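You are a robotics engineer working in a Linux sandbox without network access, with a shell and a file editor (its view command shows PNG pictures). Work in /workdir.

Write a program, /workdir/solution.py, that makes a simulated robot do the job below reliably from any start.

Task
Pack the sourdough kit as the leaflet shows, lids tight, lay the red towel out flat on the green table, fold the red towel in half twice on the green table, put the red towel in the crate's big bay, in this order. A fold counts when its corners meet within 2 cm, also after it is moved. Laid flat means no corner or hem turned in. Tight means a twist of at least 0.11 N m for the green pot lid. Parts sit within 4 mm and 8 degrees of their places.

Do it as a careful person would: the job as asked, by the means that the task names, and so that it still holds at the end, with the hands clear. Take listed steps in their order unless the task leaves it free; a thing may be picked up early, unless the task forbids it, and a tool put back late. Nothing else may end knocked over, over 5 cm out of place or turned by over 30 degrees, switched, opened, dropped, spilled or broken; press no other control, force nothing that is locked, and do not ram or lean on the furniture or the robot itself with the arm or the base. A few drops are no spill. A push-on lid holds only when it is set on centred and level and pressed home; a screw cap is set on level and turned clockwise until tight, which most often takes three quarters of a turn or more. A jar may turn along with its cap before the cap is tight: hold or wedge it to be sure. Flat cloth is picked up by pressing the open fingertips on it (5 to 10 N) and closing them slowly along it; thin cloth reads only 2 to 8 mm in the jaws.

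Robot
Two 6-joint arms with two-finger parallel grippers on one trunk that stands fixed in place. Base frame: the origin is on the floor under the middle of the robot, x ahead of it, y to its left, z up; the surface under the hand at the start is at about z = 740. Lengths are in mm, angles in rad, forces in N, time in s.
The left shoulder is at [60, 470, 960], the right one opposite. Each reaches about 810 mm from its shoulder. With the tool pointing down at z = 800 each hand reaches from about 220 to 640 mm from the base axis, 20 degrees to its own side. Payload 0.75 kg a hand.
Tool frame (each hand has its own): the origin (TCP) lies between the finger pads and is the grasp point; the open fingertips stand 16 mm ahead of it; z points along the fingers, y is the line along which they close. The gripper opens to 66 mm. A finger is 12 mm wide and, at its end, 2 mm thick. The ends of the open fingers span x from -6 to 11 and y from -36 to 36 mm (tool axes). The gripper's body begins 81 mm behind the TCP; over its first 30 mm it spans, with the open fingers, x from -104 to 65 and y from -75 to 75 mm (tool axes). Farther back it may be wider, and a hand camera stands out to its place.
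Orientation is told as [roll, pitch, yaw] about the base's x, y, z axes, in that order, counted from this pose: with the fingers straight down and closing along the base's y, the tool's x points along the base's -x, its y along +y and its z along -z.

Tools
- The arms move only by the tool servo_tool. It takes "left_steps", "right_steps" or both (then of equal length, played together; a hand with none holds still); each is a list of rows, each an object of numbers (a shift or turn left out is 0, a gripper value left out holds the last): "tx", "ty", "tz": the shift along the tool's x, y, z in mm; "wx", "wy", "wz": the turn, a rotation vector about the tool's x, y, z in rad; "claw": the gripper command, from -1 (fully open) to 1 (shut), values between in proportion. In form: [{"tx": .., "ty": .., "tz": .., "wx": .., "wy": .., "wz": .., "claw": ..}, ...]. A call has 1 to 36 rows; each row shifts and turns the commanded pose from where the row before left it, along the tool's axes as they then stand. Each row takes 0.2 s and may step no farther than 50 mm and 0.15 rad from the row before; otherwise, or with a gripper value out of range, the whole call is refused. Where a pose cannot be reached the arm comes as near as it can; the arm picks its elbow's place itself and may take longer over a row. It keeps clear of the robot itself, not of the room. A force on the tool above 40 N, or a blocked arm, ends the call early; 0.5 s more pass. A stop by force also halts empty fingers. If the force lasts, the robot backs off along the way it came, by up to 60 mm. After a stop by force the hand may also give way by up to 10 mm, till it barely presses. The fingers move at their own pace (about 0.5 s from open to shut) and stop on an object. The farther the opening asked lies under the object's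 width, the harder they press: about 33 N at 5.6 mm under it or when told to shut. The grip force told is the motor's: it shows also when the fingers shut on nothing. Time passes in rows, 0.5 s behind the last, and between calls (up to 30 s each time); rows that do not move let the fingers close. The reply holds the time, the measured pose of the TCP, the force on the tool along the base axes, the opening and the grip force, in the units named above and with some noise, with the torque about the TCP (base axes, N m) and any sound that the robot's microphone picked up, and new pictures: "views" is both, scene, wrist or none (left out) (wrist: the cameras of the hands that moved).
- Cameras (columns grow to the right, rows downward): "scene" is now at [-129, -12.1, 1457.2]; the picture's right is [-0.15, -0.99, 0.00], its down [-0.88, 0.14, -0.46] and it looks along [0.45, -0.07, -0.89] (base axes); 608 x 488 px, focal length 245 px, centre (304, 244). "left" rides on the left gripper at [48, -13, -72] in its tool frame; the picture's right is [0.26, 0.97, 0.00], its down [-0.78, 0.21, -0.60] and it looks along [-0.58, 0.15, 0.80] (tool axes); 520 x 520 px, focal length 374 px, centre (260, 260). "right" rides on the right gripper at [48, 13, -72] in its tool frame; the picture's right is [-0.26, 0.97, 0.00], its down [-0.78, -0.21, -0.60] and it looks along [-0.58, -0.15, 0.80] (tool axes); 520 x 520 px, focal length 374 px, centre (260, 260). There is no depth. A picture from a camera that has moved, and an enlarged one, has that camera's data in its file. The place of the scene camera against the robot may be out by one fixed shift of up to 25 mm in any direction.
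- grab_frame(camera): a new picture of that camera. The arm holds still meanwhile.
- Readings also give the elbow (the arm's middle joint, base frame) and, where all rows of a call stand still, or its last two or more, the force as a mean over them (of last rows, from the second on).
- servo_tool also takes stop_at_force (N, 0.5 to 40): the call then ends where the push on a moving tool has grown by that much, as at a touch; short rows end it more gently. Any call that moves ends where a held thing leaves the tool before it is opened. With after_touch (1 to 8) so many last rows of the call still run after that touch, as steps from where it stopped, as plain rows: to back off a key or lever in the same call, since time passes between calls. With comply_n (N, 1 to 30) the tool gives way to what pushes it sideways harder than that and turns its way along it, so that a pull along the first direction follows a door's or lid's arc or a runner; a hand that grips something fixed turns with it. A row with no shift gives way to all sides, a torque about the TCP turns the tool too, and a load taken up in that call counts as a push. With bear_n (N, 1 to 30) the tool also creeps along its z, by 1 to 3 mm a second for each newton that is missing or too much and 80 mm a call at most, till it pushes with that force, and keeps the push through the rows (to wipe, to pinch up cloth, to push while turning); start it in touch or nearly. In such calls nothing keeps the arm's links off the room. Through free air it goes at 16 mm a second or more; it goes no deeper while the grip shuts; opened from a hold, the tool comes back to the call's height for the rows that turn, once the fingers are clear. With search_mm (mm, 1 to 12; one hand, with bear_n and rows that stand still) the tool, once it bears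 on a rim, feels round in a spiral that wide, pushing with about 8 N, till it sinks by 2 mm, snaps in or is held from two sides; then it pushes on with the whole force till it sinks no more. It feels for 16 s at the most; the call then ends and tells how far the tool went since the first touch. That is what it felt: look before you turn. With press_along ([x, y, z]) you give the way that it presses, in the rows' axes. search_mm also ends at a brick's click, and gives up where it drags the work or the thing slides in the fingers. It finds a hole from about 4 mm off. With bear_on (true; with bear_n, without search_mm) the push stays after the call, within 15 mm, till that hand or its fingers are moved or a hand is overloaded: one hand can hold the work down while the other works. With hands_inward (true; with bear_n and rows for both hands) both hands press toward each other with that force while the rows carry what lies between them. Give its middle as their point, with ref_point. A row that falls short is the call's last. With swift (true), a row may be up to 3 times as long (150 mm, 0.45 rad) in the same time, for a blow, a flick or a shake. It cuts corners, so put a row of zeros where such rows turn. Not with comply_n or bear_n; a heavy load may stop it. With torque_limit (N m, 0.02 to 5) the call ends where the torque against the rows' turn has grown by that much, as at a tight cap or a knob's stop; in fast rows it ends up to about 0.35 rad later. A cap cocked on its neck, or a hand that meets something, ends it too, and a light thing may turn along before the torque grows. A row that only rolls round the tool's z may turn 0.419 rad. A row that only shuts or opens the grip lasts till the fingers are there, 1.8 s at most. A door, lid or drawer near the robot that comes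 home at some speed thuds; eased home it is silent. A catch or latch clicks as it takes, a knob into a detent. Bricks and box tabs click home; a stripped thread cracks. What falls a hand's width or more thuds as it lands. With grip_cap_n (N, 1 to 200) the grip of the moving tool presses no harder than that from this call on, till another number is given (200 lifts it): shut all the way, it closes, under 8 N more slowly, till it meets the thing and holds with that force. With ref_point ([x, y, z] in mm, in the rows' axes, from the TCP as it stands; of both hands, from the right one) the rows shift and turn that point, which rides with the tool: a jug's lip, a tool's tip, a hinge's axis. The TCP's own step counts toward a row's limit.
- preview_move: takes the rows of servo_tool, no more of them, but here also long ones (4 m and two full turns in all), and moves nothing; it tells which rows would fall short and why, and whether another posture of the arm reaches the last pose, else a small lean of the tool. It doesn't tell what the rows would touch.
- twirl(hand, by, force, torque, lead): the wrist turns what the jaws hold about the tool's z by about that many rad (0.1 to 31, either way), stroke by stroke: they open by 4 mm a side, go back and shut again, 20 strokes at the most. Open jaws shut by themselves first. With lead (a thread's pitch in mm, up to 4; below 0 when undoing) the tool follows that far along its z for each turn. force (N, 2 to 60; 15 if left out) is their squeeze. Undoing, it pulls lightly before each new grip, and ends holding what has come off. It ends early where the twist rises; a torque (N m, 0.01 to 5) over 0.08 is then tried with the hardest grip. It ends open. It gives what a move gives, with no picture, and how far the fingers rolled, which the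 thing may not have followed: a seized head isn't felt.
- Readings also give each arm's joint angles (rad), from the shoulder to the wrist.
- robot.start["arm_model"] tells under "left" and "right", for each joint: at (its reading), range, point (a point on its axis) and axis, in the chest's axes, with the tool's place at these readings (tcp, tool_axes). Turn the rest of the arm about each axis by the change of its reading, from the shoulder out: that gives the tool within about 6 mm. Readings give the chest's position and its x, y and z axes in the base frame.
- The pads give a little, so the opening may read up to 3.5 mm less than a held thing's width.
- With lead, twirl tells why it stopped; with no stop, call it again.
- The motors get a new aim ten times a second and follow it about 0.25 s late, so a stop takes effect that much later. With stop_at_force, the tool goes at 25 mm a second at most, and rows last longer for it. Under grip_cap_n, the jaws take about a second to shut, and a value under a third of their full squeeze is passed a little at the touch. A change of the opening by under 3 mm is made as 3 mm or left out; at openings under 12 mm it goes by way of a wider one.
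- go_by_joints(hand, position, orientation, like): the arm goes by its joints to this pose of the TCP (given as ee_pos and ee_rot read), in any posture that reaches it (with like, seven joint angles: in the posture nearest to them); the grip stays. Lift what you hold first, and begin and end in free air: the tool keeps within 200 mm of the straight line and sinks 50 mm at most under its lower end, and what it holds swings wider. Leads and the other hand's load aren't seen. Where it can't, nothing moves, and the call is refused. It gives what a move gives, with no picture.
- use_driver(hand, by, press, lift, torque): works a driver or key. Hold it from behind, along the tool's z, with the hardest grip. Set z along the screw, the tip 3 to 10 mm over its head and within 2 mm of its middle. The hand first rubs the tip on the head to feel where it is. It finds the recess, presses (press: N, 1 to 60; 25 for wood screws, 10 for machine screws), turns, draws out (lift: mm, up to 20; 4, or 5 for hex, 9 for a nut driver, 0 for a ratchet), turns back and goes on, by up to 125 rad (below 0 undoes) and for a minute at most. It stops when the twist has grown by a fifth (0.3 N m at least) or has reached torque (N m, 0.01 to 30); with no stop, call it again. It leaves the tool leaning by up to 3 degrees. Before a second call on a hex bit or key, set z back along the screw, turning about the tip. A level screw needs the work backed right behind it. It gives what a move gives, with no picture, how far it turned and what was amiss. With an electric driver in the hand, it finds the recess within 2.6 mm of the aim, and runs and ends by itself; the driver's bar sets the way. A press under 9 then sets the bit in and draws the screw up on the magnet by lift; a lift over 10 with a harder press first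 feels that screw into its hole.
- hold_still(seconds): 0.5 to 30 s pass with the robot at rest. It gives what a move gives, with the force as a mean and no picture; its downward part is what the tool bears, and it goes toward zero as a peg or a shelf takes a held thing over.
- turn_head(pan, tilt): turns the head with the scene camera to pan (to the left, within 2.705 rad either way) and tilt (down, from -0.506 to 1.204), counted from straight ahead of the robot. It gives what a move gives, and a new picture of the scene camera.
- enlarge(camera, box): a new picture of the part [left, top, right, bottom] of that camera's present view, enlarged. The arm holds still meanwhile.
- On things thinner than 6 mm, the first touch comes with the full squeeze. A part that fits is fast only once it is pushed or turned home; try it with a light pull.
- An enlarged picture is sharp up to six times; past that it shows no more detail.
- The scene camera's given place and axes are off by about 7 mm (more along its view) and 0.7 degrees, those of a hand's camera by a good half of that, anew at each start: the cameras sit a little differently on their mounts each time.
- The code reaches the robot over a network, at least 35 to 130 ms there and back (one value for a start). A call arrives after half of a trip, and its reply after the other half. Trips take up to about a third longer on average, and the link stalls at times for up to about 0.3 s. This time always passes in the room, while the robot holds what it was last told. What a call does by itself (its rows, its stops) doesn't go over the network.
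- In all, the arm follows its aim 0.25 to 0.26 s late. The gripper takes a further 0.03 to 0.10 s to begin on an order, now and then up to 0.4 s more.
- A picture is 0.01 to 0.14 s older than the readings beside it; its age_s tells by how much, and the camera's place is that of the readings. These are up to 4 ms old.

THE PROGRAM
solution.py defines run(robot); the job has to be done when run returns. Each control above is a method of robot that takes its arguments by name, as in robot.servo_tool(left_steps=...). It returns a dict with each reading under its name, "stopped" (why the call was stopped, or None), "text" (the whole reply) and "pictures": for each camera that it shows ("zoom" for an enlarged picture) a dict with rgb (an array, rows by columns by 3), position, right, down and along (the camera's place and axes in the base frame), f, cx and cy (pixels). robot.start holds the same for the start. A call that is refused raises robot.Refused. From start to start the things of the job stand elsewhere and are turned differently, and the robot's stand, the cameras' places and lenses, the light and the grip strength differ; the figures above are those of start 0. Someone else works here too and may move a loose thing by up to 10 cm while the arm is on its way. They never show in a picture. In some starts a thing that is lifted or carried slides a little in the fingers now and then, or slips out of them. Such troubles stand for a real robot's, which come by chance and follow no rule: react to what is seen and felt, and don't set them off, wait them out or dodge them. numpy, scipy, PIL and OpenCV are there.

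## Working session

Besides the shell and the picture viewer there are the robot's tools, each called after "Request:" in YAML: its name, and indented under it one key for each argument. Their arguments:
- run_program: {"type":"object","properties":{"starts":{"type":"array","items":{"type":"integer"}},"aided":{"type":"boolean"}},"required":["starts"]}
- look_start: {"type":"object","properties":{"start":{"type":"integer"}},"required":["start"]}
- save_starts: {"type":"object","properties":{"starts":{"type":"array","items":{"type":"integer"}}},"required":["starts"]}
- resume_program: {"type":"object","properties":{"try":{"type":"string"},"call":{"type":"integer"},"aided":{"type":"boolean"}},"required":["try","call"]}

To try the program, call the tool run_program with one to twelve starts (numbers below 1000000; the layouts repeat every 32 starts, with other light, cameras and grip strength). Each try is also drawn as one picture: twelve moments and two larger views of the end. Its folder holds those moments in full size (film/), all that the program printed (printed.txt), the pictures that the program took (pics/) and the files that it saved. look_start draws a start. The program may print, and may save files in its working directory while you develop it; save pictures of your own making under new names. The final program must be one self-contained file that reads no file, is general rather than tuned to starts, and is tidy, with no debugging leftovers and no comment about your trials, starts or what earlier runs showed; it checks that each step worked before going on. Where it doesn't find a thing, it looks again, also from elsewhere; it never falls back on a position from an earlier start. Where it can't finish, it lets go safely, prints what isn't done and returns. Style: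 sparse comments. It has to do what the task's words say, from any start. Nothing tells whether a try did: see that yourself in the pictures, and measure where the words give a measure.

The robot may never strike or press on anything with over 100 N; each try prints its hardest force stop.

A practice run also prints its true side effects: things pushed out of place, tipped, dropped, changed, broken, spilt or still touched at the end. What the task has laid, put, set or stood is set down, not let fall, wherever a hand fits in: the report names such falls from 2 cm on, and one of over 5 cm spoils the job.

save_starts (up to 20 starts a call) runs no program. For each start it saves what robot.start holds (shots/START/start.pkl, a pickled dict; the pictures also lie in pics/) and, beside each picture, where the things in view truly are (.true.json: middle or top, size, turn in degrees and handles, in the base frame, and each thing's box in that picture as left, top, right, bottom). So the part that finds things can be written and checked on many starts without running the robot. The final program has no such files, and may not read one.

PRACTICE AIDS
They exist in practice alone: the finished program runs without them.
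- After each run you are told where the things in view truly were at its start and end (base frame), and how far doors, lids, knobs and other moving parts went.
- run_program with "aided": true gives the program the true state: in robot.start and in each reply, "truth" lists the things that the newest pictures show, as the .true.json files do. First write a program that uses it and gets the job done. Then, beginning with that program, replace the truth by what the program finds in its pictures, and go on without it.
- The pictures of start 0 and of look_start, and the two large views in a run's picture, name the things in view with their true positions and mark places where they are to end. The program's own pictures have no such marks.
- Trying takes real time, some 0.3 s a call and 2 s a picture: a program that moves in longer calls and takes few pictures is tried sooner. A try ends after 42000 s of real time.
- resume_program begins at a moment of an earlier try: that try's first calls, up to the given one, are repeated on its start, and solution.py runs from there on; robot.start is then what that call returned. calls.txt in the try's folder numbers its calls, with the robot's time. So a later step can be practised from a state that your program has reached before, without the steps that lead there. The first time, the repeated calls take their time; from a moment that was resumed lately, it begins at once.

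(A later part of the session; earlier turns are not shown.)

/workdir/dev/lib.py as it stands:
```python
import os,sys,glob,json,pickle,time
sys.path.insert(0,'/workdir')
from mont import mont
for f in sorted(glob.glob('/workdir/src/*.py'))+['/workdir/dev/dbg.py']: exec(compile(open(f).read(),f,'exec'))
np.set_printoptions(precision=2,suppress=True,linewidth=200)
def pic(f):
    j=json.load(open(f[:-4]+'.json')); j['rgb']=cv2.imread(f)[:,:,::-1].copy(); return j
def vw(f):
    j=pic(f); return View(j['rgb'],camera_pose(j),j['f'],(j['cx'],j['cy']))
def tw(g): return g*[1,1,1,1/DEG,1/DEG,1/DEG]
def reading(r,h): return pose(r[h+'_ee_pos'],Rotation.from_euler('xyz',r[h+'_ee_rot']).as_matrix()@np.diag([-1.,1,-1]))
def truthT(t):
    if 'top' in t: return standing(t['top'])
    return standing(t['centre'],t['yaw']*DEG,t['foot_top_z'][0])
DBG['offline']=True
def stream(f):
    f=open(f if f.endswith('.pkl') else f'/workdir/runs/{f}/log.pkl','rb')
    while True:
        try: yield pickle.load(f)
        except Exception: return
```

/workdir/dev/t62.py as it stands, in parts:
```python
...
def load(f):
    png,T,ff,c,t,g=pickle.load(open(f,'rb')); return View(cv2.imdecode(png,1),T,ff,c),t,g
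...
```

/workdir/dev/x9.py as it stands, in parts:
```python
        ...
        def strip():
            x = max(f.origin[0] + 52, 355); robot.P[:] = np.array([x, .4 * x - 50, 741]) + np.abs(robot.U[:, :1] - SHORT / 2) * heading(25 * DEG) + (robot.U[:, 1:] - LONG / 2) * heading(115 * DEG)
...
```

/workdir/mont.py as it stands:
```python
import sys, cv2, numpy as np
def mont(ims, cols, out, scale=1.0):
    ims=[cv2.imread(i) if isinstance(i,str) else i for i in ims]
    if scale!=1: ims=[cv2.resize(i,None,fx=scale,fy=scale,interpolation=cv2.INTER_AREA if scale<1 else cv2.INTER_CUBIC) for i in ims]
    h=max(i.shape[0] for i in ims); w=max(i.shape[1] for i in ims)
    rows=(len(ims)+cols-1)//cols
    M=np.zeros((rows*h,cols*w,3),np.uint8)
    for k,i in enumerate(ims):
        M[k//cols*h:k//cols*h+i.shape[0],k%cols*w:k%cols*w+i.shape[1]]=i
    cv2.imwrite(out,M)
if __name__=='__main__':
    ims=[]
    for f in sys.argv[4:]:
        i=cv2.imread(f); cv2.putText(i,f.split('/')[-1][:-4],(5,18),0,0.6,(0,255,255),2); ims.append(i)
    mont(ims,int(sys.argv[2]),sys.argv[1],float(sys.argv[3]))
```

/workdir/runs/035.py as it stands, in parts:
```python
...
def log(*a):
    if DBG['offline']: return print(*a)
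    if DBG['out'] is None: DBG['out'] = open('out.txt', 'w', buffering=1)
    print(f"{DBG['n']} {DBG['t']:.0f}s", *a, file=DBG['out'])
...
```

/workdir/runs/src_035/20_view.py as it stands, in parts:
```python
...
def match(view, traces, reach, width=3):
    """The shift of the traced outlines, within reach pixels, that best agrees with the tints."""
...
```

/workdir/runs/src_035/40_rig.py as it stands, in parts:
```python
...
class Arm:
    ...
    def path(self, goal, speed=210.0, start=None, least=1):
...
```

```bash
cd /workdir && cat dev/t51.py | head -40; cat src/40_rig.py
```

```text
# folded states seen in looks
from lib import *
import re,ast
for d in sorted(glob.glob('../runs/%s_start*' % sys.argv[1])):
    if not os.path.exists(d+'/out.txt'): continue
    out=[];last=None
    for l in open(d+'/out.txt'):
        m=re.match(r'(\d+) (\d+)s +CLOTH (\w*) *(\[\[.*?\]\]) ([\d.]+) ([\d.]+)',l)
        if not m or m.group(3) in('hung','laid'): continue
        C=np.array(ast.literal_eval(m.group(4)),float); op=float(m.group(5)); top=float(m.group(6))
        if top>800: continue
        g=[norm(C[a]-C[b]) for a,b in((0,1),(3,2),(0,3),(1,2))]
        if last is not None and np.abs(C-last).max()<3: continue
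        last=C
        if max(g[:2])<90 and op>.42 and min(g[2:])>300: out.append('%s:H(%d,%d)'%(m.group(1),*g[:2]))
        elif max(g)<110 and op>.19: out.append('%s:Q(%d,%d,%d,%d)'%(m.group(1),*g))
    if out: print(d[8:].replace('_start','/'),' '.join(out))
# ---------------------------------------------------------------- the robot

OPEN = 66.0
TIP = np.array([3.4, 0, 15.7])
PAD = np.array([2.6, 0, 11.7])
FIXED = spread(0, 0, 0, 0, 0, 0)
STIFFNESS = np.array([345, 345, 345, 200, 200, 200]) * 1000.0
ROW_KEYS = ('tx', 'ty', 'tz', 'wx', 'wy', 'wz')


class Arm:
    """One arm. Poses are true ones: the errors of its readings are learnt from its camera."""

    def __init__(self, rig, side):
        self.rig, self.side = rig, side
        self.shoulder = np.array(rig.reply['arm_model'][side]['point'][1]) + np.round(rig.reply['chest position'])
        self.sign = np.sign(self.shoulder[1])
        self.errors = np.zeros(18)  # joint zeros, twist of the base, twist of the tool
        self.doubt = np.diag(np.r_[(DEG * np.array([1, .3, .4, 2.5, 2, 2.5])) ** 2,
                                   np.diag(spread(15, 15, 2, .15, .15, .1)), np.diag(spread(.8, .7, .5, .25, .3, .1))])
        self.mount = inverse(self.reading) @ camera_pose(rig.reply['pictures'][side])
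        self.slack = np.zeros(6)
        self.command = pose(self.compensated(self.angles)[:3, 3], downward(0))
        self.bias = np.zeros(6)
        self.aim = self.load = self.hold = None

    @property
    def reading(self):
        R = Rotation.from_euler('xyz', self.rig.reply[self.side + '_ee_rot']).as_matrix()
        return pose(self.rig.reply[self.side + '_ee_pos'], R @ downward(0))

    @property
    def angles(self):
        return backward(self.shoulder, self.reading)

    @property
    def width(self):
        return self.rig.reply[self.side + '_grip_width']

    @property
    def tool(self):
        return self.true(self.angles, self.errors)

    @property
    def tip(self):
        return carry(self.tool, TIP)

    def frames(self, errors):
        return nudged(pose(self.shoulder), errors[6:12]), nudged(pose(), errors[12:])

    def true(self, q, errors):
        base, tool = self.frames(errors)
        return base @ forward(0 * Z, q + errors[:6])[0] @ tool

    def joints(self, T):
        base, tool = self.frames(self.errors)
        return backward(0 * Z, inverse(base) @ T @ inverse(tool)) - self.errors[:6]

    def strain(self, T):
        """0 where the arm reaches the pose with ease, 1 at its limits."""
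        w = wrist(T) - self.shoulder - self.errors[6:9]
        if norm(w) > REACH:
            return (norm(w) - REACH) / 40 + 1
        q = self.joints(T)
        return max(0, (norm(w) - REACH) / 40 + 1, (220 - norm(w[:2])) / 70, (0.55 - q[4]) / 0.33, (q[4] - 1.9) / 0.25,
                   (abs(q[5]) - 2.5) / 0.45, (abs(q[3]) - 2.4) / 0.5, (q[1] - 1.1) / 0.11)

    def radial(self, point):
        return bearing(point[:2] - self.shoulder[:2])

    def compensated(self, q):
        """The command under which the joints come to rest at q, given their sag and friction."""
        load = weight_moments(q)
        friction = np.array([4.0, 3.6 + 1.15 * abs(load[1]), 7.0, 2.2, 1.8, 5.0])
        return forward(self.shoulder, q + (friction * self.slack - 2.9 * load) / 1000)[0]

    def path(self, goal, speed=210.0, start=None, least=1):
        start = self.tool if start is None else start
        qa, qb = self.joints(start), self.joints(goal)
        a, b = start[:3, 3], goal[:3, 3]
        halfway = self.true((qa + qb) / 2, self.errors)
        turn = norm(gap(start, halfway)[3:]) + norm(gap(halfway, goal)[3:])
        count = int(np.ceil(max(norm(b - a) / (0.2 * speed), turn / 0.11, np.abs(qb - qa).max() / 0.2, least)))
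        strides = np.ones(count) if count < 2 else np.r_[0.5, np.ones(count - 1), 0.6, 0.2]
        return [pose(a + s * (b - a), self.true(qa + s * (qb - qa), self.errors)[:3, :3])
                for s in np.cumsum(strides) / strides.sum()]

    def row(self, command, swift=False):
        step = gap(pose(), inverse(self.command) @ command)
        step /= max(1, max(norm(step[:3]) / 49.5, norm(step[3:]) / 0.149) / (3 if swift else 1))
        self.command = self.command @ nudged(pose(), step)
        return dict(zip(ROW_KEYS, map(float, step)))

    def rows(self, path, swift=False):
        rows, last = [], self.angles
        for T in path:
            q = self.joints(T)
            self.slack = np.clip(self.slack + (q - last) / 0.004, -1, 1)
            rows.append(self.row(nudged(self.compensated(q), self.bias), swift))
            last = q
        return rows

    def resync(self):
        self.command, self.bias = self.reading, np.zeros(6)

    def go(self, *goals, **options):
        return self.rig.go(*[{self: goal} for goal in goals], **options)

    def miss(self, goal, point=TIP):
        return carry(self.tool, point) - carry(goal, point)

    def nudge(self, by, point=TIP):
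        """A small shift of a point of the tool. The wrist, whose joints stick least, makes most of it."""
        centre = wrist(self.command)
        lever = carry(self.command, point) - centre
        turn = 0.7 * np.cross(lever, by * (1, 1, 0)) / (lever @ lever)
        command = pose(centre + by - np.cross(turn, lever), spin(turn) @ self.command[:3, :3]) @ pose(LINKS[4])
        self.act([self.row(command)])

    def lower(self, goal, point=TIP, stride=3.0, push=6.0, gate=np.inf):
        """Sinks to the goal in short steered steps, or till the command is ahead by push; returns the height left.

        Above the height gate only friction holds it up, and just there it sinks slowly unless it is well centred."""
        lag, behind, miss = 0.0, 0.0, self.miss(goal, point)
        while miss[2] > 0.7 and lag <= push and behind < 24:
            slow = gate < miss[2] < gate + 6 and norm(miss[:2]) > 1.0
            down = 1.2 if slow else min(stride, miss[2] + 0.5)
            self.nudge(np.r_[-0.6 * np.clip(miss[:2], -4, 4), -down], point)
            height, miss = miss[2], self.miss(goal, point)
            short = down - (height - miss[2])
            lag, behind = max(0.85 * lag + short, 0) * (miss[2] < gate), behind + short
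            log('     lower', miss, '%.1f %.1f' % (lag, behind))  #DBG
        return miss[2]

    def pressing(self, force, start):
        """The command, past the pose start, under which the joints push straight down."""
        q = self.joints(start)
        return self.true(q - force * forward(0 * Z, q)[1][2] / STIFFNESS, self.errors)

    def press(self, force, start):
        return self.rig.follow({self: self.path(self.pressing(force, start), 80, self.aim)}, touching=True)

    def roll(self, angle, step=0.14, **options):
        """Turns the last joint alone."""
        count = int(np.ceil(abs(angle) / step))
        self.command = self.command @ pose(R=spin(angle * Z))
        return self.act([{'wz': float(angle / count)}] * count, **options)

    def grip(self, opening, steps=1, **options):
        claws = 1 - 2 * np.linspace(self.width, opening, steps + 1)[1:] / OPEN
        return self.act([{'claw': float(np.clip(claw, -1, 1))} for claw in claws], **options)

    def check_load(self):
        if self.load and self.width < max(self.load.girth(self.hold) - 12, 0.8):
            part, self.load = self.load, None
            part.T = None
            raise Trouble(f'the {part.name} slipped out of the fingers')

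    def act(self, rows, **options):
        reply = self.rig.call('servo_tool', **{self.side + '_steps': rows}, **options)
        if 'bear_n' in options or reply['stopped']:
            self.resync()
        return reply

    def picture(self):
        """What the hand's camera sees, placed in the tool frame."""
        shot = self.rig.call('grab_frame', camera=self.side)['pictures'][self.side]
        return View(shot['rgb'], self.mount, shot['f'], (shot['cx'], shot['cy']))

    def find_mount(self, views):
        """Places the camera by the outline of the open fingers, against the brightest of all the backgrounds."""
        view = View(np.max([view.rgb for view in views], 0), self.mount, views[0].f, views[0].centre + 0.5)
        fingers = Fingers(self.width)
        slide(view, fingers, [pose()], np.array(list(itertools.product(range(-12, 13), repeat=3))))
        view.T, fingers.T = inverse(fingers.T) @ view.T, pose()
        align(view, {fingers: FIXED}, (), spread(5, 4, 5, .3, .3, .3), (4, 3, 2, 2), self.mount, any_edge=True)
        log('  mount', self.side, '%.2f' % align(view, {fingers: FIXED}, reaches=(2,), any_edge=True)[0][fingers], tw(gap(self.mount, view.T)))  #DBG
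        self.mount = view.T

    def correct_roll(self, angle):
        """The fingers are rolled by that much more about the tool's x than was thought; the camera is not."""
        self.errors[15] += angle
        self.mount = pose(R=spin(-angle * X)) @ self.mount

    def camera_model(self):
        """The camera's pose, and how it changes with the errors."""
        q = self.angles
        T = self.true(q, self.errors) @ self.mount
        return T, np.array([gap(T, self.true(q, self.errors + 1e-5 * e) @ self.mount) for e in np.eye(18)]).T * 1e5


class Rig:
    """The robot: both arms and the scene camera."""

    def __init__(self, robot):
        self.robot, self.reply = robot, robot.start
        self.left, self.right = Arm(self, 'left'), Arm(self, 'right')
        self.arms = self.left, self.right
        self.head, self.sounds = None, ''

    def call(self, name, **arguments):
        try:
            reply = getattr(self.robot, name)(**arguments)
        except self.robot.Refused as refusal:
            for arm in self.arms:
                arm.resync()
            raise Trouble(f'a call was refused: {refusal}') from None
        record(name, arguments, reply)  #DBG
        self.sounds += str(reply.get('heard', ''))
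        if 'left_ee_pos' in reply:
            self.reply = reply
        return reply

    def play(self, rows, **options):
        """Plays the arms' rows together; tells whether they ran to their end."""
        reply = self.call('servo_tool', **{arm.side + '_steps': rows[arm] for arm in rows}, **options)
        if reply['stopped'] or any('out of reach' in key for key in reply):
            for arm in rows:
                arm.resync()
            return False
        return True

    def follow(self, paths, rest=0, touching=False, **options):
        count = max(map(len, paths.values())) + rest
        for arm, path in paths.items():
            arm.aim = path[-1]
        rows = {arm: arm.rows(path + path[-1:] * (count - len(path)), 'swift' in options) for arm, path in paths.items()}
        if not all(self.play({arm: rows[arm][at:at + 36] for arm in paths}, **options) for at in range(0, count, 36)):
            return False
        if not touching:
            for arm in paths:
                arm.bias = gap(arm.compensated(arm.angles), arm.command)
        return True

    def go(self, *legs, speed=210.0, **options):
        """Moves the arms in step through the legs, each of which gives a pose for every arm that moves."""
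        paths = {arm: [arm.tool] for arm in legs[0]}
        for leg in legs:
            count = max(len(arm.path(goal, speed, paths[arm][-1])) for arm, goal in leg.items())
            for arm, goal in leg.items():
                paths[arm] += arm.path(goal, speed, paths[arm][-1], max(count - 2, 1))
        return self.follow({arm: path[1:] for arm, path in paths.items()}, **options)

    def park(self, arms=None):
        paths = {}
        for arm in arms or self.arms:
            goal = pose([290, arm.sign * 620, 1000], downward(0))
            if norm(gap(arm.tool, goal)[:3]) > 40:
                raised = shifted(arm.tool, max(900 - arm.tool[2, 3], 0) * Z)
                paths[arm] = arm.path(raised) + arm.path(goal, start=raised)
        if paths:
            self.follow(paths)

    def face(self, pan, tilt):
        self.call('turn_head', pan=pan, tilt=tilt)
        self.call('hold_still', seconds=0.5)
        shot = self.call('grab_frame', camera='scene')['pictures']['scene']
        self.head = View(shot['rgb'], camera_pose(shot), shot['f'], (shot['cx'], shot['cy']))

    def overview(self, points, f):
        """An enlarged scene picture of focal length f, tiled so as to cover the points."""
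        size = self.head.size
        pixels = np.clip(self.head.project(points), 0, size)
        tile = size * self.head.f / f
        counts = np.minimum(np.ceil(np.ptp(pixels, axis=0) / tile - 0.02), size // tile).astype(int)
        corner = np.clip((pixels.min(0) + pixels.max(0) - counts * tile) / 2, 0, size - counts * tile)
        shots = [[self.call('enlarge', camera='scene', box=np.r_[corner + tile * (i, j), corner + tile * (i + 1, j + 1)]
                            .tolist())['pictures']['zoom'] for i in range(counts[0])] for j in range(counts[1])]
        shot = shots[0][0]
        return View(np.vstack([np.hstack([shot['rgb'] for shot in row]) for row in shots]),
                    self.head.T, shot['f'], (shot['cx'], shot['cy']))
```

```bash
cd /workdir/dev && export OMP_NUM_THREADS=1 && python3 t51.py '0[23]*' | cut -c1-200; cat > t74.py <<'E'
# fold-2 'laid' states: corner offsets
from lib import *
import re,ast
for d in sorted(glob.glob('../runs/%s_start*' % sys.argv[1])):
    if not os.path.exists(d+'/out.txt'): continue
    P=[]
    for l in open(d+'/out.txt'):
        if ' pinch ' in l: P=(P+[l.split(']')[-1].strip()])[-2:]
        m=re.match(r'(\d+) (\d+)s +CLOTH (laid|hung) *(\[\[.*?\]\]) ([\d.]+) ([\d.]+)',l)
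        if not m: continue
        C=np.array(ast.literal_eval(m.group(4)),float)
        if np.ptp(C,axis=0).max()<130: print(d[8:].replace('_start','/'),m.group(1),m.group(3),np.int32(C-np.median(C,0)).tolist(),P if m.group(3)=='hung' else '')
E
python3 t74.py '031' | cut -c1-150
```

```text
021/1 175:H(5,13) 194:Q(46,20,53,13) 198:Q(88,25,47,73)
021/10 183:H(12,9) 201:Q(29,37,16,38) 205:Q(10,42,11,29) 210:Q(10,42,11,29) 220:Q(25,44,18,64)
021/3 186:H(20,10) 190:H(19,11) 204:Q(33,26,9,42) 208:Q(36,31,7,52) 223:Q(46,56,32,77)
021/5 302:H(25,19) 306:H(23,19) 320:Q(44,19,81,32) 324:Q(73,18,104,31) 340:Q(54,24,45,55) 345:Q(57,26,46,57)
023/1 21:H(20,41) 26:H(20,41)
025/10 25:H(24,53)
027/10 32:H(6,6) 53:Q(5,29,5,32) 121:Q(18,42,30,51)
028/10 533:H(25,30) 555:Q(31,17,15,37) 609:Q(42,6,15,51)
028/11 1359:H(12,16) 1375:H(13,13) 1389:H(11,14)
028/19 343:H(9,8) 364:Q(107,93,25,25) 523:H(30,18) 544:Q(27,12,30,34) 597:Q(37,13,20,46)
028/5 973:H(7,10)
030/10 48:H(7,7) 72:H(21,5) 86:H(19,5) 102:H(17,25) 124:Q(43,14,11,20) 133:Q(41,14,12,17) 228:Q(49,25,27,12) 237:Q(45,22,24,14)
031/34 1072:H(12,8) 1080:H(12,10) 1108:Q(18,15,21,9) 1117:Q(19,14,22,8) 1124:Q(19,10,13,3) 1130:Q(17,15,20,7) 1135:Q(18,15,19,7) 1190:Q(14,43,34,3) 1199:Q(19,44,31,2) 1206:Q(18,27,24,5) 1212:Q(13,36,2
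031/44 805:H(16,5) 836:Q(38,20,8,41) 844:Q(38,21,8,41) 850:Q(32,19,5,39) 856:Q(37,19,8,40) 861:Q(37,21,8,40)
031/48 1037:H(1,8) 1069:Q(2,14,18,33) 1077:Q(1,12,18,31) 1083:Q(5,10,5,17) 1089:Q(2,11,15,26) 1094:Q(1,11,17,28) 1147:Q(2,6,22,16) 1155:Q(6,6,14,13) 1161:Q(3,5,21,21) 1166:Q(3,4,21,17) 1259:Q(4,4,22,1
031/50 989:H(8,9) 997:H(8,9) 1023:Q(37,9,3,42) 1032:Q(37,9,3,42) 1039:Q(25,9,5,29) 1045:Q(35,8,2,41) 1125:Q(32,11,9,31) 1134:Q(28,11,9,27) 1141:Q(19,3,10,15) 1147:Q(29,11,7,29) 1152:Q(31,13,8,33) 1355
031/53 881:H(5,9) 889:H(4,7)
031/55 902:H(7,3) 934:Q(33,10,27,7) 942:Q(34,11,27,7) 948:Q(22,5,16,5) 954:Q(32,8,27,6)
031/61 1550:H(25,20) 1559:H(23,20)
032/10 222:H(6,15)
032/19 385:H(31,41) 393:H(31,43) 471:Q(27,93,79,4)
032/24 512:H(27,80)
032/25 370:H(17,5) 378:H(17,16)
032/42 330:H(8,8) 425:Q(49,77,36,5) 478:Q(48,76,36,5)
032/57 272:H(43,10)
035/0 354:H(9,4) 362:H(9,4) 379:Q(4,16,13,12) 389:Q(4,17,13,13) 410:Q(3,8,9,5)
035/2 319:H(5,7) 327:H(5,5) 344:Q(11,17,9,13) 351:Q(13,14,11,11) 361:Q(13,14,10,11) 382:Q(4,6,8,10)
035/4 350:H(3,6) 358:H(3,6) 375:Q(3,16,2,12) 385:Q(4,16,2,11) 406:Q(2,7,2,6)
035/7 409:H(15,13) 417:H(15,13) 433:Q(24,3,36,17) 440:Q(24,3,31,15) 450:Q(23,4,31,15) 499:Q(19,2,29,18)
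035/8 472:H(29,25) 480:H(29,14)
031/34 1101 hung [[29, -2, 3], [4, -6, -3], [-5, 2, -5], [-4, 13, 3]] ['2.5 26.2 18', '7.9 50.0 22']
031/34 1103 laid [[10, 10, 3], [4, -6, 0], [-4, -6, 0], [-12, 6, 0]] 
031/34 1177 hung [[18, 12, 2], [0, -4, -2], [0, -6, -8], [-31, 4, 13]] ['7.0 50.0 9', '6.5 50.0 9']
031/34 1179 laid [[-1, 15, 2], [1, 0, 0], [3, -2, 0], [-38, 0, 0]] 
031/44 829 hung [[-9, 0, -5], [-32, 8, 2], [28, -6, 2], [9, 0, -2]] ['7.0 50.0 18', '8.1 50.0 18']
031/44 831 laid [[-4, -5, 0], [-41, 1, 0], [6, 1, 6], [4, -1, 0]] 
031/44 921 hung [[-29, -30, -7], [9, 30, 21], [29, 76, 7], [-9, -38, -7]] ['2.9 50.0 9', '6.4 50.0 9']
031/44 923 laid [[1, -39, -2], [-19, 39, 9], [-1, 58, 2], [23, -63, -5]] 
031/48 1062 hung [[11, -11, -5], [15, -4, 2], [-26, 8, -2], [-11, 4, 2]] ['8.4 50.0 18', '7.3 50.0 18']
031/48 1064 laid [[8, -3, 0], [14, -3, 0], [-18, 12, -1], [-8, 3, 1]] 
031/48 1134 hung [[17, -5, -7], [24, 2, 3], [-31, -2, -3], [-17, 7, 5]] ['3.5 50.0 9', '3.1 50.0 9']
031/48 1136 laid [[7, -1, 0], [6, 0, 1], [-6, 0, -2], [-8, 9, 0]] 
031/50 1016 hung [[-11, 4, -4], [-31, 4, 3], [22, -7, 2], [11, -4, -2]] ['4.2 8.2 18', '3.2 8.2 18']
031/50 1018 laid [[-2, 0, 0], [-39, -1, 0], [7, 3, 5], [2, 0, 0]] 
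031/50 1112 hung [[-13, -3, -4], [-15, -18, 34], [29, 9, 1], [13, 3, -1]] ['4.1 50.0 9', '4.1 50.0 9']
031/50 1114 laid [[-1, 6, -1], [-26, -14, -1], [1, 1, 9], [1, -1, 1]] 
031/55 927 hung [[-15, 11, 4], [-7, -1, -5], [7, 1, -4], [24, -4, 13]] ['7.1 50.0 18', '7.6 50.0 18']
031/55 929 laid [[-26, 10, -2], [1, -10, -1], [7, -3, 1], [-1, 3, 3]] 
031/55 1021 hung [[9, 38, 1], [-29, -78, 0], [-9, -38, 0], [52, 47, -2]] ['6.9 40.7 9', '4.4 40.7 9']
031/55 1023 laid [[3, 39, 0], [-26, -81, 0], [-3, -39, 0], [5, 42, 3]] 
```

```bash
cd /workdir/dev && export OMP_NUM_THREADS=1 && cat lib.py && cat > t75.py <<'E'
from lib import *
def calls(d):
    f=open(d+'/log.pkl','rb'); L=[]
    try:
        while 1: L.append(pickle.load(f))
    except EOFError: return L
if __name__=='__main__':
    L=calls('../runs/'+sys.argv[1])
    for n in range(int(sys.argv[2]),int(sys.argv[3])+1):
        name,k,r,t=L[n-1]; T=[x for x in r.get('truth') or [] if x['name']=='red towel']
        print(n,name,len(k.get('left_steps',k.get('right_steps',[]))),'%.1f real %.0f'%(r.get('time_s',0),t),r.get('left_grip_width'),r.get('right_grip_width'),r.get('stopped'),np.int32(T[0]['own_corners']).tolist() if T else len(r.get('truth') or []))
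E
python3 t75.py 035_start0 364 376; python3 t75.py 035_start11 546 556;  python3 t75.py 035_start9 283 294
```

```text
import os,sys,glob,json,pickle,time
sys.path.insert(0,'/workdir')
from mont import mont
for f in sorted(glob.glob('/workdir/src/*.py'))+['/workdir/dev/dbg.py']: exec(compile(open(f).read(),f,'exec'))
np.set_printoptions(precision=2,suppress=True,linewidth=200)
def pic(f):
    j=json.load(open(f[:-4]+'.json')); j['rgb']=cv2.imread(f)[:,:,::-1].copy(); return j
def vw(f):
    j=pic(f); return View(j['rgb'],camera_pose(j),j['f'],(j['cx'],j['cy']))
def tw(g): return g*[1,1,1,1/DEG,1/DEG,1/DEG]
def reading(r,h): return pose(r[h+'_ee_pos'],Rotation.from_euler('xyz',r[h+'_ee_rot']).as_matrix()@np.diag([-1.,1,-1]))
def truthT(t):
    if 'top' in t: return standing(t['top'])
    return standing(t['centre'],t['yaw']*DEG,t['foot_top_z'][0])
DBG['offline']=True
def stream(f):
    f=open(f if f.endswith('.pkl') else f'/workdir/runs/{f}/log.pkl','rb')
    while True:
        try: yield pickle.load(f)
        except Exception: return
364 enlarge 0 0.0 real 2547 None None None [[603, -16, 741], [609, -9, 741], [447, 344, 743], [443, 342, 741]]
365 servo_tool 1 608.6 real 2549 50.0 50.4 None [[603, -16, 741], [609, -9, 741], [447, 344, 743], [443, 342, 741]]
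366 servo_tool 28 614.9 real 2560 50.0 50.4 None [[603, -16, 741], [609, -9, 741], [447, 344, 743], [443, 342, 741]]
367 enlarge 0 0.0 real 2561 None None None [[603, -16, 741], [609, -9, 741], [447, 344, 743], [443, 342, 741]]
368 enlarge 0 0.0 real 2562 None None None [[603, -16, 741], [609, -9, 741], [447, 344, 743], [443, 342, 741]]
369 servo_tool 4 616.7 real 2565 50.0 50.4 None [[603, -16, 741], [609, -9, 741], [447, 344, 743], [443, 342, 741]]
370 servo_tool 10 619.3 real 2588 49.3 50.4 None [[603, -16, 741], [609, -9, 741], [446, 343, 743], [443, 341, 741]]
371 servo_tool 6 626.7 real 2729 7.9 8.3 None [[597, -2, 741], [603, 4, 741], [456, 325, 742], [453, 322, 741]]
372 servo_tool 4 628.6 real 2764 4.0 3.6 None [[598, -2, 741], [603, 4, 741], [454, 323, 742], [451, 321, 741]]
373 servo_tool 9 631.1 real 2795 4.0 3.6 None [[524, 143, 794], [526, 144, 799], [501, 188, 799], [511, 159, 795]]
374 enlarge 0 0.0 real 2797 None None None [[524, 149, 795], [526, 150, 800], [510, 177, 797], [513, 157, 795]]
375 servo_tool 35 638.9 real 2916 4.0 3.6 None [[309, 64, 844], [309, 66, 852], [282, 65, 848], [299, 62, 847]]
376 servo_tool 8 641.2 real 2949 4.0 3.6 None [[373, 104, 750], [373, 107, 759], [347, 105, 756], [364, 103, 754]]
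546 enlarge 0 0.0 real 4644 None None None 0
547 enlarge 0 0.0 real 4645 None None None 0
548 servo_tool 4 970.0 real 4648 50.0 50.0 None 0
549 servo_tool 8 972.3 real 4655 50.0 50.0 None 0
550 servo_tool 6 975.2 real 4674 8.5 7.8 stopped in row 5 (left hand): the held thing left the tool; the commanded pose is now the measured one 0
551 servo_tool 5 976.9 real 4686 7.8 7.5 None 0
552 servo_tool 1 977.9 real 4692 2.0 2.2 None 0
553 servo_tool 1 978.7 real 4698 2.0 2.2 None 0
554 servo_tool 8 981.1 real 4712 2.0 2.2 None 0
555 enlarge 0 0.0 real 4713 None None None 0
556 servo_tool 25 986.9 real 4757 2.0 2.2 None 0
283 enlarge 0 0.0 real 2064 None None None 0
284 servo_tool 5 492.4 real 2067 49.9 50.4 None 0
285 servo_tool 10 495.0 real 2090 49.4 49.9 None 0
286 servo_tool 6 496.9 real 2118 24.7 25.4 stopped in row 3 (left hand): the held thing left the tool; the commanded pose is now the measured one 0
287 servo_tool 7 499.4 real 2149 24.7 25.2 None 0
288 servo_tool 3 501.1 real 2171 8.4 8.4 stopped in row 2 (right hand): the held thing left the tool; the commanded pose is now the measured one 0
289 servo_tool 7 503.1 real 2199 8.4 7.9 None 0
290 servo_tool 1 504.0 real 2214 2.9 3.6 None 0
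291 servo_tool 4 505.8 real 2240 49.4 49.9 None 0
292 servo_tool 7 507.7 real 2261 49.7 50.4 None 0
293 servo_tool 6 515.3 real 2357 4.8 8.9 None 0
294 servo_tool 4 516.7 real 2377 3.6 6.5 None 0
```

```bash
cd /workdir && cat src/50_scene.py
```

```text
# ---------------------------------------------------------------- what is on the table

POTS = (('green', 52, 62), ('yellow', 47, 56), ('purple', 42, 50), ('blue', 37, 44))
CELL = 4.0
GRID = np.stack(np.meshgrid(np.arange(140, 1080, CELL), np.arange(-920, 800, CELL), TABLE, indexing='ij'), -1)[:, :, 0]
STILL = spread(.4, .4, 0, 0, 0, .1)
LOOSE = spread(12, 12, 0, 0, 0, 8)
HALF_TURN = pose(R=spin(np.pi * Z))


def disk(radius):
    return cv2.getStructuringElement(cv2.MORPH_ELLIPSE, (2 * radius + 1,) * 2)


def morph(mask, operation, radius):
    return cv2.morphologyEx(np.uint8(mask), operation, disk(radius)) > 0


def cells(points):
    return np.clip(np.rint((points[..., :2] - GRID[0, 0, :2]) / CELL), 0, np.array(GRID.shape[:2]) - 1).astype(np.int32)


def footprint(points):
    hull = cv2.convexHull(cells(points)[:, ::-1].copy())
    return cv2.fillConvexPoly(np.zeros(GRID.shape[:2], np.float32), hull, 1.0)


class Scene:
    """The things on the table, as last seen."""

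    def __init__(self, rig):
        self.rig = rig
        self.table, self.crate = Table(), Crate()
        self.pots, self.lids = [], []
        for (tint, width, height), (x, y, _) in zip(POTS, Crate.HOLES):
            r = width / 2
            self.pots.append(Thing(tint + ' pot', tint, [drum(r + .1, .4, height - 14), drum(r - 2.6, 20, height - 1.3)],
                                   [((0, 0, height), r - 4.6)], pose([x, y, Crate.FLOOR])))
            self.lids.append(Thing(tint + ' lid', tint, [drum(r + .85, 0, 14.5)],
                                   seat=pose([x, y, Crate.FLOOR + height - 11])))
        self.brush = Thing('brush', 'wood', [drum(18.3, .4, 22), drum(19, 22, 31.5), drum(12.5, 42, 53.5)],
                           seat=pose([*Crate.HOLES[4][:2], Crate.FLOOR]))
        self.scraper = Thing('scraper', 'white', [block((-40, -2, 0), (40, 2, 60))],
                             seat=pose(Crate.SLOT + Crate.FLOOR * Z))
        self.rest = Thing('scraper rest', 'wood', [block((-40, -20, 0), (40, 20, 6)), block((-36, -7, 6), (36, 7, 18))])
        self.rest.width, self.rest.turns = 14, 1
        self.parts = [self.scraper, self.brush] + self.pots + self.lids
        self.packed = []
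        self.towel = self.leaflet = self.home = None

    @property
    def known(self):
        return [thing for thing in [self.crate, self.rest] + self.parts if thing.T is not None]

    def on_table(self, points, margin=0.0):
        return (np.abs(carry(inverse(self.table.T), points)[..., :2]) < self.table.solids[0][1][:2] - margin).all(-1)

    def overview(self):
        low, high, _ = self.table.solids[0]
        corners = [[x, y, z] for x, z in ((low[0] - 15, 0), (high[0], 45)) for y in (low[1] - 20, high[1] + 20)]
        return self.rig.overview(carry(self.table.T, corners), 1080)

    def find_table(self, pan, nod):
        """Finds the table and the crate, and from their edges the scene camera's true pose."""
        self.rig.face(pan, nod)
        head = self.rig.head
        patches = blobs(morph(sample(head.tint('table'), head.project(GRID)) > 0.5, cv2.MORPH_OPEN, 3), 10000)
        if not patches:
            raise Trouble('the green table is not in view')
        low, high = np.percentile(GRID[patches[0]], (0.5, 99.5), axis=0)
        self.table.T = standing([high[0] - 345, (low[1] + high[1]) / 2])
        view = self.overview()
        doubt, free = spread(1, 1, 20, 1.5, 1.5, 1.5), spread(80, 80, 0, 0, 0, 0)
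        align(view, {self.table: free}, (), doubt, (40, 30, 20, 10, 6, 3), head.T)
        self.find_crate(view)
        align(view, {self.table: free, self.crate: LOOSE}, [self.crate], doubt, (4, 2, 2), head.T)
        head.T = view.T
        return view

    def best_place(self, view, thing, guesses, reach=24):
        """Tries the guessed poses and leaves the thing at the best; returns how well it fits there."""
        options = []
        others = self.known
        for thing.T in guesses:
            score, shift = match(view, [(thing.tint, trace(view, thing, others))], reach)
            middle = thing.middle
            options.append((score, shifted(thing.T, view.onto(view.project(middle) + shift, middle[2]) - middle)))
        fits = []
        for score, thing.T in sorted(options, key=lambda option: -option[0])[:4]:
            found = align(view, {thing: LOOSE}, others)[0][thing]
            if thing is self.crate:
                fits.append(((score + found) / 2, thing.T))
            else:
                found = align(view, {thing: LOOSE}, others, reaches=(2, 2), any_edge=True)[0][thing]
                fits.append(((score + 3 * found) / 4 * overlap(view, thing, others), thing.T))
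        score, thing.T = max(fits, key=first, default=(0, None))
        return score

    def find_crate(self, view):
        warm = (np.abs(view.chroma - np.float32([.28, -.42])) < (.21, .32)).all(2).astype(np.float32)
        plan = (sample(warm, view.project(GRID + 18 * Z)) > 0.5) & self.on_table(GRID)
        guesses = []
        for patch in blobs(morph(ndimage.binary_fill_holes(plan), cv2.MORPH_OPEN, 4), 2000)[:1]:
            centre, (a, b), angle = cv2.minAreaRect(np.float32(GRID[patch][:, :2]))
            guesses = [standing(centre, (angle + 90 * (a > b) + half + more) * DEG)
                       for half in (0, 180) for more in (-4, -2, 0, 2, 4)]
        if self.crate.T is not None:
            guesses.append(self.crate.T)
        if self.best_place(view, self.crate, guesses) < 0.35:
            raise Trouble('the crate is not in view')
        self.follow_crate()

    def follow_crate(self):
        for part in self.packed:
            part.T = self.crate.T @ part.seat

    def ground(self, point):
        """The height of what lies under the point."""
        x, y, _ = carry(inverse(self.crate.T), point)
        if abs(x) < 126 and abs(y) < 195:
            return TABLE + (Crate.DECK if y < -65 else Crate.FLOOR)
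        return TABLE + 3 * (self.towel[tuple(cells(point))] > 30)

    def postures(self, view, part, pixel, fallen):
        """The poses in which the part may stand or lie where that pixel shows it."""
        rise = part.width / 2 if fallen else part.height / 2 + 6 * (part is self.scraper and not part.was_held)
        z = TABLE + Crate.DECK
        for _ in range(2):
            z = min(z, self.ground(view.onto(pixel, z + rise)))
        middle = view.onto(pixel, z + rise)
        if not self.on_table(middle) or any(norm(other.middle - middle) < 30 for other in self.known
                                            if other.tint == part.tint and other is not self.crate):
            return []
        yaws = range(-180, 0, 15) if not part.is_round else range(0, 360, 20) if fallen else [0]
        return [part.posed(middle, yaw * DEG, fallen) for yaw in yaws]

    def find_part(self, view, part, pixels=None, trust=0.1):
        """Looks for the part where it was, and standing or lying at the pixels or at any patch of its tint."""
        options = [({'wood': 0.48, 'white': 0.33}.get(part.tint, 0.24), None)]
        if pixels is None:
            marked = morph(view.tint(part.tint) > 0.5, cv2.MORPH_OPEN, 1)
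            sizes, centres = cv2.connectedComponentsWithStats(np.uint8(marked))[2:]
            pixels = centres[(sizes[:, 4] > 120) & (sizes[:, 4] < 15000)]
        if part.T is not None:
            options.append((self.best_place(view, part, [part.T], 30) + trust, part.T))
        for fallen in (False, True)[:1 + (part.height > 20)]:
            part.T = None
            guesses = [T for pixel in pixels for T in self.postures(view, part, pixel, fallen)]
            if part.was_held and part in self.parts and not fallen:
                guesses.append(self.crate.T @ part.seat)
            options.append((self.best_place(view, part, guesses) - fallen * (0.04 if part.was_held else 0.15), part.T))
        log('  find', part.name, [round(float(o[0]), 2) for o in options[1:]])  #DBG
        part.T = max(options, key=first)[1]

    def find_rest(self, view):
        """Its home is where it last stood with the scraper in it."""
        blade, before = self.scraper.T, self.rest.T
        if blade is not None and not self.scraper.was_held and tilt(blade) < 0.5:
            self.rest.T = self.home = shifted(blade, -6 * Z)
        elif before is not None:
            self.find_part(view, self.rest)
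            found = before if self.rest.T is None else self.rest.T
            self.rest.T = found if found[:3, 0] @ before[:3, 0] > 0 else found @ HALF_TURN

    def find_clutter(self, view):
        """Estimates the heights of the towel and of the leaflet, which leans away from its foot."""
        inside = self.on_table(GRID, 12)
        self.towel = np.zeros(GRID.shape[:2], np.float32)
        red = (sample(view.tint('red'), view.project(GRID + 12 * Z)) > 0.5) & inside
        for patch in blobs(morph(red, cv2.MORPH_CLOSE, 4), 300):
            self.towel[patch] = np.minimum(15 + 1.5 * CELL * ndimage.distance_transform_edt(patch), 60)[patch]
        self.leaflet = np.zeros_like(self.towel)
        white = (sample(view.tint('white'), view.project(GRID)) > 0.5) & inside
        for patch in blobs(morph(morph(white, cv2.MORPH_CLOSE, 1), cv2.MORPH_OPEN, 2), 1200):
            behind = np.cumsum(footprint(GRID[patch]), axis=0) * CELL
            self.leaflet = np.maximum(self.leaflet, np.minimum(2.8 * behind, 280), dtype=np.float32)

    def check_seat(self, view, part):
        """Takes a part off the packed ones if it clearly lies somewhere else."""
        self.find_part(view, part, trust=0.35)
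        if part.T is not None and norm(part.middle - carry(self.crate.T @ part.seat, part.height / 2 * Z)) > 35:
            log('UNPACKED', part.name)  #DBG
            self.packed.remove(part)
        self.follow_crate()

    def look_around(self):
        """A picture of the table that shows the crate, with the head turned anew if need be."""
        if self.table.T is not None:
            with contextlib.suppress(Trouble):
                view = self.overview()
                self.find_crate(view)
                return view
        for pan, nod in ((0.0, 0.85), (-0.25, 0.95), (0.25, 0.75)):
            with contextlib.suppress(Trouble):
                return self.find_table(pan, nod)
        raise Trouble('the green table with the crate is nowhere to be seen')

    def survey(self, handled=None):
        """Looks at the whole table with the arms out of the way."""
        self.rig.park()
        view = self.look_around()
        self.find_clutter(view)
        if handled in self.packed:
            self.check_seat(view, handled)
        wanted = [part for part in self.pots + self.lids + [self.brush, self.scraper] if part not in self.packed]
        for part in wanted:
            self.find_part(view, part)
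        align(view, {part: LOOSE for part in wanted if part.T is not None}, self.known)
        self.find_rest(view)
        show('survey', view, self.known + [self.table], self.known)  #DBG

    def search(self):
        """Looks for the parts that the scene camera misses through the hands' cameras."""
        for (x, y), arm in itertools.product(((300, 330), (270, 60), (480, 220), (480, 520)), self.rig.arms):
            missing = [part for part in self.parts if part.T is None]
            if not missing:
                return
            spot = np.array([x, arm.sign * y, 1030])
            self.rig.park([other for other in self.rig.arms if other is not arm])
            arm.go(reaching(arm, spot, downward(arm.radial(spot))), rest=2)
            view = arm.picture()
            Fingers(arm.width).mask(view)
            view.T = arm.tool @ arm.mount
            for part in missing:
                self.find_part(view, part)
            show('search', view, self.known, self.known)  #DBG

    def sight(self, arm, target=None, view=None):
        """Looks through the hand's camera: places what it holds and the target, and learns the arm's errors.

        Returns the share of each thing's outline that was seen."""
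        view = view or arm.picture()
        view.T = arm.mount
        Fingers(arm.width).mask(view)
        held = self.check_hold(arm, view) if arm.load and arm.load.is_round else 0
        expected, slopes = arm.camera_model()
        doubt = slopes @ arm.doubt @ slopes.T + spread(.3, .3, .3, .08, .08, .08)
        others = self.known
        marks = [thing for thing in others if all(a.load is not thing for a in self.rig.arms)]
        view.T, reaches = expected, (6, 4, 2.5, 2)
        if np.trace(doubt[3:, 3:]) > (0.8 * DEG) ** 2 or np.trace(doubt[:3, :3]) > 4 ** 2:
            aim(view, marks, others, 88, range(-9, 10, 3))
            aim(view, marks, others, 16, range(-2, 3))
            reaches = (20, 14, 10, 8) + reaches
        elif target is self.crate or target is self.rest:
            self.best_place(view, target, [target.T], 30)
        elif target is not None:
            self.find_part(view, target, [view.project(target.middle)])
            if target.T is None:
                show('lost', view)  #DBG
                raise Trouble(f'the {target.name} is no longer where it was')
        loose = {thing: LOOSE if thing is target else spread(1.5, 1.5, 1, 1, 1, .1) if thing in self.packed else STILL
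                 for thing in marks}
        found, left = align(view, {**loose, self.table: spread(.4, .4, .3, 0, 0, .03)}, others, doubt, reaches, expected)
        change = gap(expected, view.T)
        if max(found.values()) > 0.6 and change @ np.linalg.solve(doubt, change) < 40:
            gain = arm.doubt @ slopes.T @ np.linalg.inv(doubt)
            arm.errors += gain @ change
            arm.doubt -= gain @ (doubt - left) @ gain.T
            arm.doubt[6:9, 6:9] += 0.02 * np.eye(3)
        log('  sight', arm.side, tw(change), 'chi %.1f' % (change @ np.linalg.solve(doubt, change)), 'held %.2f' % held, {t.name: round(float(f), 1) for t, f in found.items() if f > 0 or t is target})  #DBG
        if arm.load:
            arm.load.T, found[arm.load] = arm.tool @ arm.hold, held
        if target is not None:
            seen = arm.tool @ arm.mount @ inverse(view.T) @ target.T
            target.T = shifted(target.T, (seen[:3, 3] - target.foot) * (1, 1, 0))
        show(arm.side, view, others + [self.table], others)  #DBG
        self.follow_crate()
        return found

    def check_hold(self, arm, view):
        """Finds how a round part sits in the fingers, where it may have slid or pivoted."""
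        part, fits = arm.load, []
        pivoted = [pose(PAD, spin(angle * DEG * Y)) @ pose(-PAD) @ arm.hold for angle in range(-24, 25, 3)]
        for poses in ([arm.hold], pivoted):
            slide(view, part, poses, np.array([[x, 0, z] for x in range(-8, 9) for z in range(-8, 11)]))
            found = align(view, {part: spread(2, 1, 2, 2, 3, 1)}, reaches=(7, 5, 3, 2, 2), any_edge=True)[0][part]
            fits.append((found, part.T))
        found, hold = max(fits, key=first)
        part.T = hold; log('  hold', part.name, '%.2f' % found, tw(gap(arm.hold, part.T)), '%.2f %.2f' % (fits[0][0], fits[1][0])); show('hold', view, [part])  #DBG
        if found > 0.6:
            arm.hold = hold
        part.T = arm.tool @ arm.hold
        return found

    def follow_moved_crate(self):
        """Finds the crate again near its last place, while an arm may hide some of it."""
        guesses = [self.crate.T @ pose(R=spin(angle * DEG * Z)) for angle in range(-30, 31, 3)]
        if self.best_place(self.overview(), self.crate, guesses, 120) < 0.3:
            raise Trouble('the crate is not in view')
        self.follow_crate()

    def check_blade(self, arm):
        """Finds from the scene camera how the scraper sits in the fingers; tells whether enough of it shows."""
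        part, fits = arm.load, []
        part.T = arm.tool @ arm.hold
        view = self.rig.overview(part.middle + [[-20, -20, -20], [20, 20, 20]], 1400)
        axes = np.kron(np.eye(2), part.T[:3, :3])
        for angle in range(-30, 31, 10):
            part.T = arm.tool @ pose(PAD, spin(angle * DEG * Y)) @ pose(-PAD) @ arm.hold
            found = align(view, {part: axes @ spread(6, .3, 6, .1, 8, .1) @ axes.T}, reaches=(20, 14, 9, 6, 4, 2.5))[0][part]
            fits.append((found - abs(angle) / 250, inverse(arm.tool) @ part.T))
        found, hold = max(fits, key=first)
        part.T = arm.tool @ hold; log('  blade', '%.2f' % found, tw(gap(arm.hold, hold))); show('blade', view, [part])  #DBG
        if found > 0.35:
            arm.hold = hold
        part.T = arm.tool @ arm.hold
        truth(part)  #DBG
        return found > 0.35

    def calibrate(self):
        """Shows each hand's camera the things on its side from several poses."""
        parts = np.mean([part.foot for part in self.parts if part.T is not None], 0)
        marks = {self.rig.left: parts, self.rig.right: carry(self.crate.T, -80 * Y)}
        stations = []
        for turn, lean, back, z in ((0, 0, 150, 1010), (-60, 0, 120, 930), (0, 28, 190, 920), (60, 0, 120, 930)):
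            goals = {}
            for arm, mark in marks.items():
                yaw = arm.radial(mark) + turn * DEG
                spot = (mark - back * heading(yaw) - arm.shoulder)[:2]
                spot = arm.shoulder[:2] + unit(spot) * np.clip(norm(spot), 240 + 3 * lean, 430)
                goals[arm] = pose([*spot, z], downward(bearing(mark[:2] - spot + 40 * heading(yaw)[:2]), lean * DEG))
            self.rig.go(goals, rest=2)
            stations.append((self.rig.reply, {arm: arm.picture() for arm in marks}))
        for arm in marks:
            arm.find_mount([views[arm] for _, views in stations])
        for self.rig.reply, views in stations:
            for arm, view in views.items():
                self.sight(arm, view=view)
        self.recentre()

    def recentre(self):
        """A shift that both arms seem to have is the scene camera's."""
        offset = np.mean([arm.errors[6:9] for arm in self.rig.arms], 0) * (1, 1, 0)
        for arm in self.rig.arms:
            arm.errors[6:9] -= offset
        for thing in [self.rig.head, self.table] + self.known:
            thing.T = shifted(thing.T, -offset)
        self.survey()
        gauge(self)  #DBG
```

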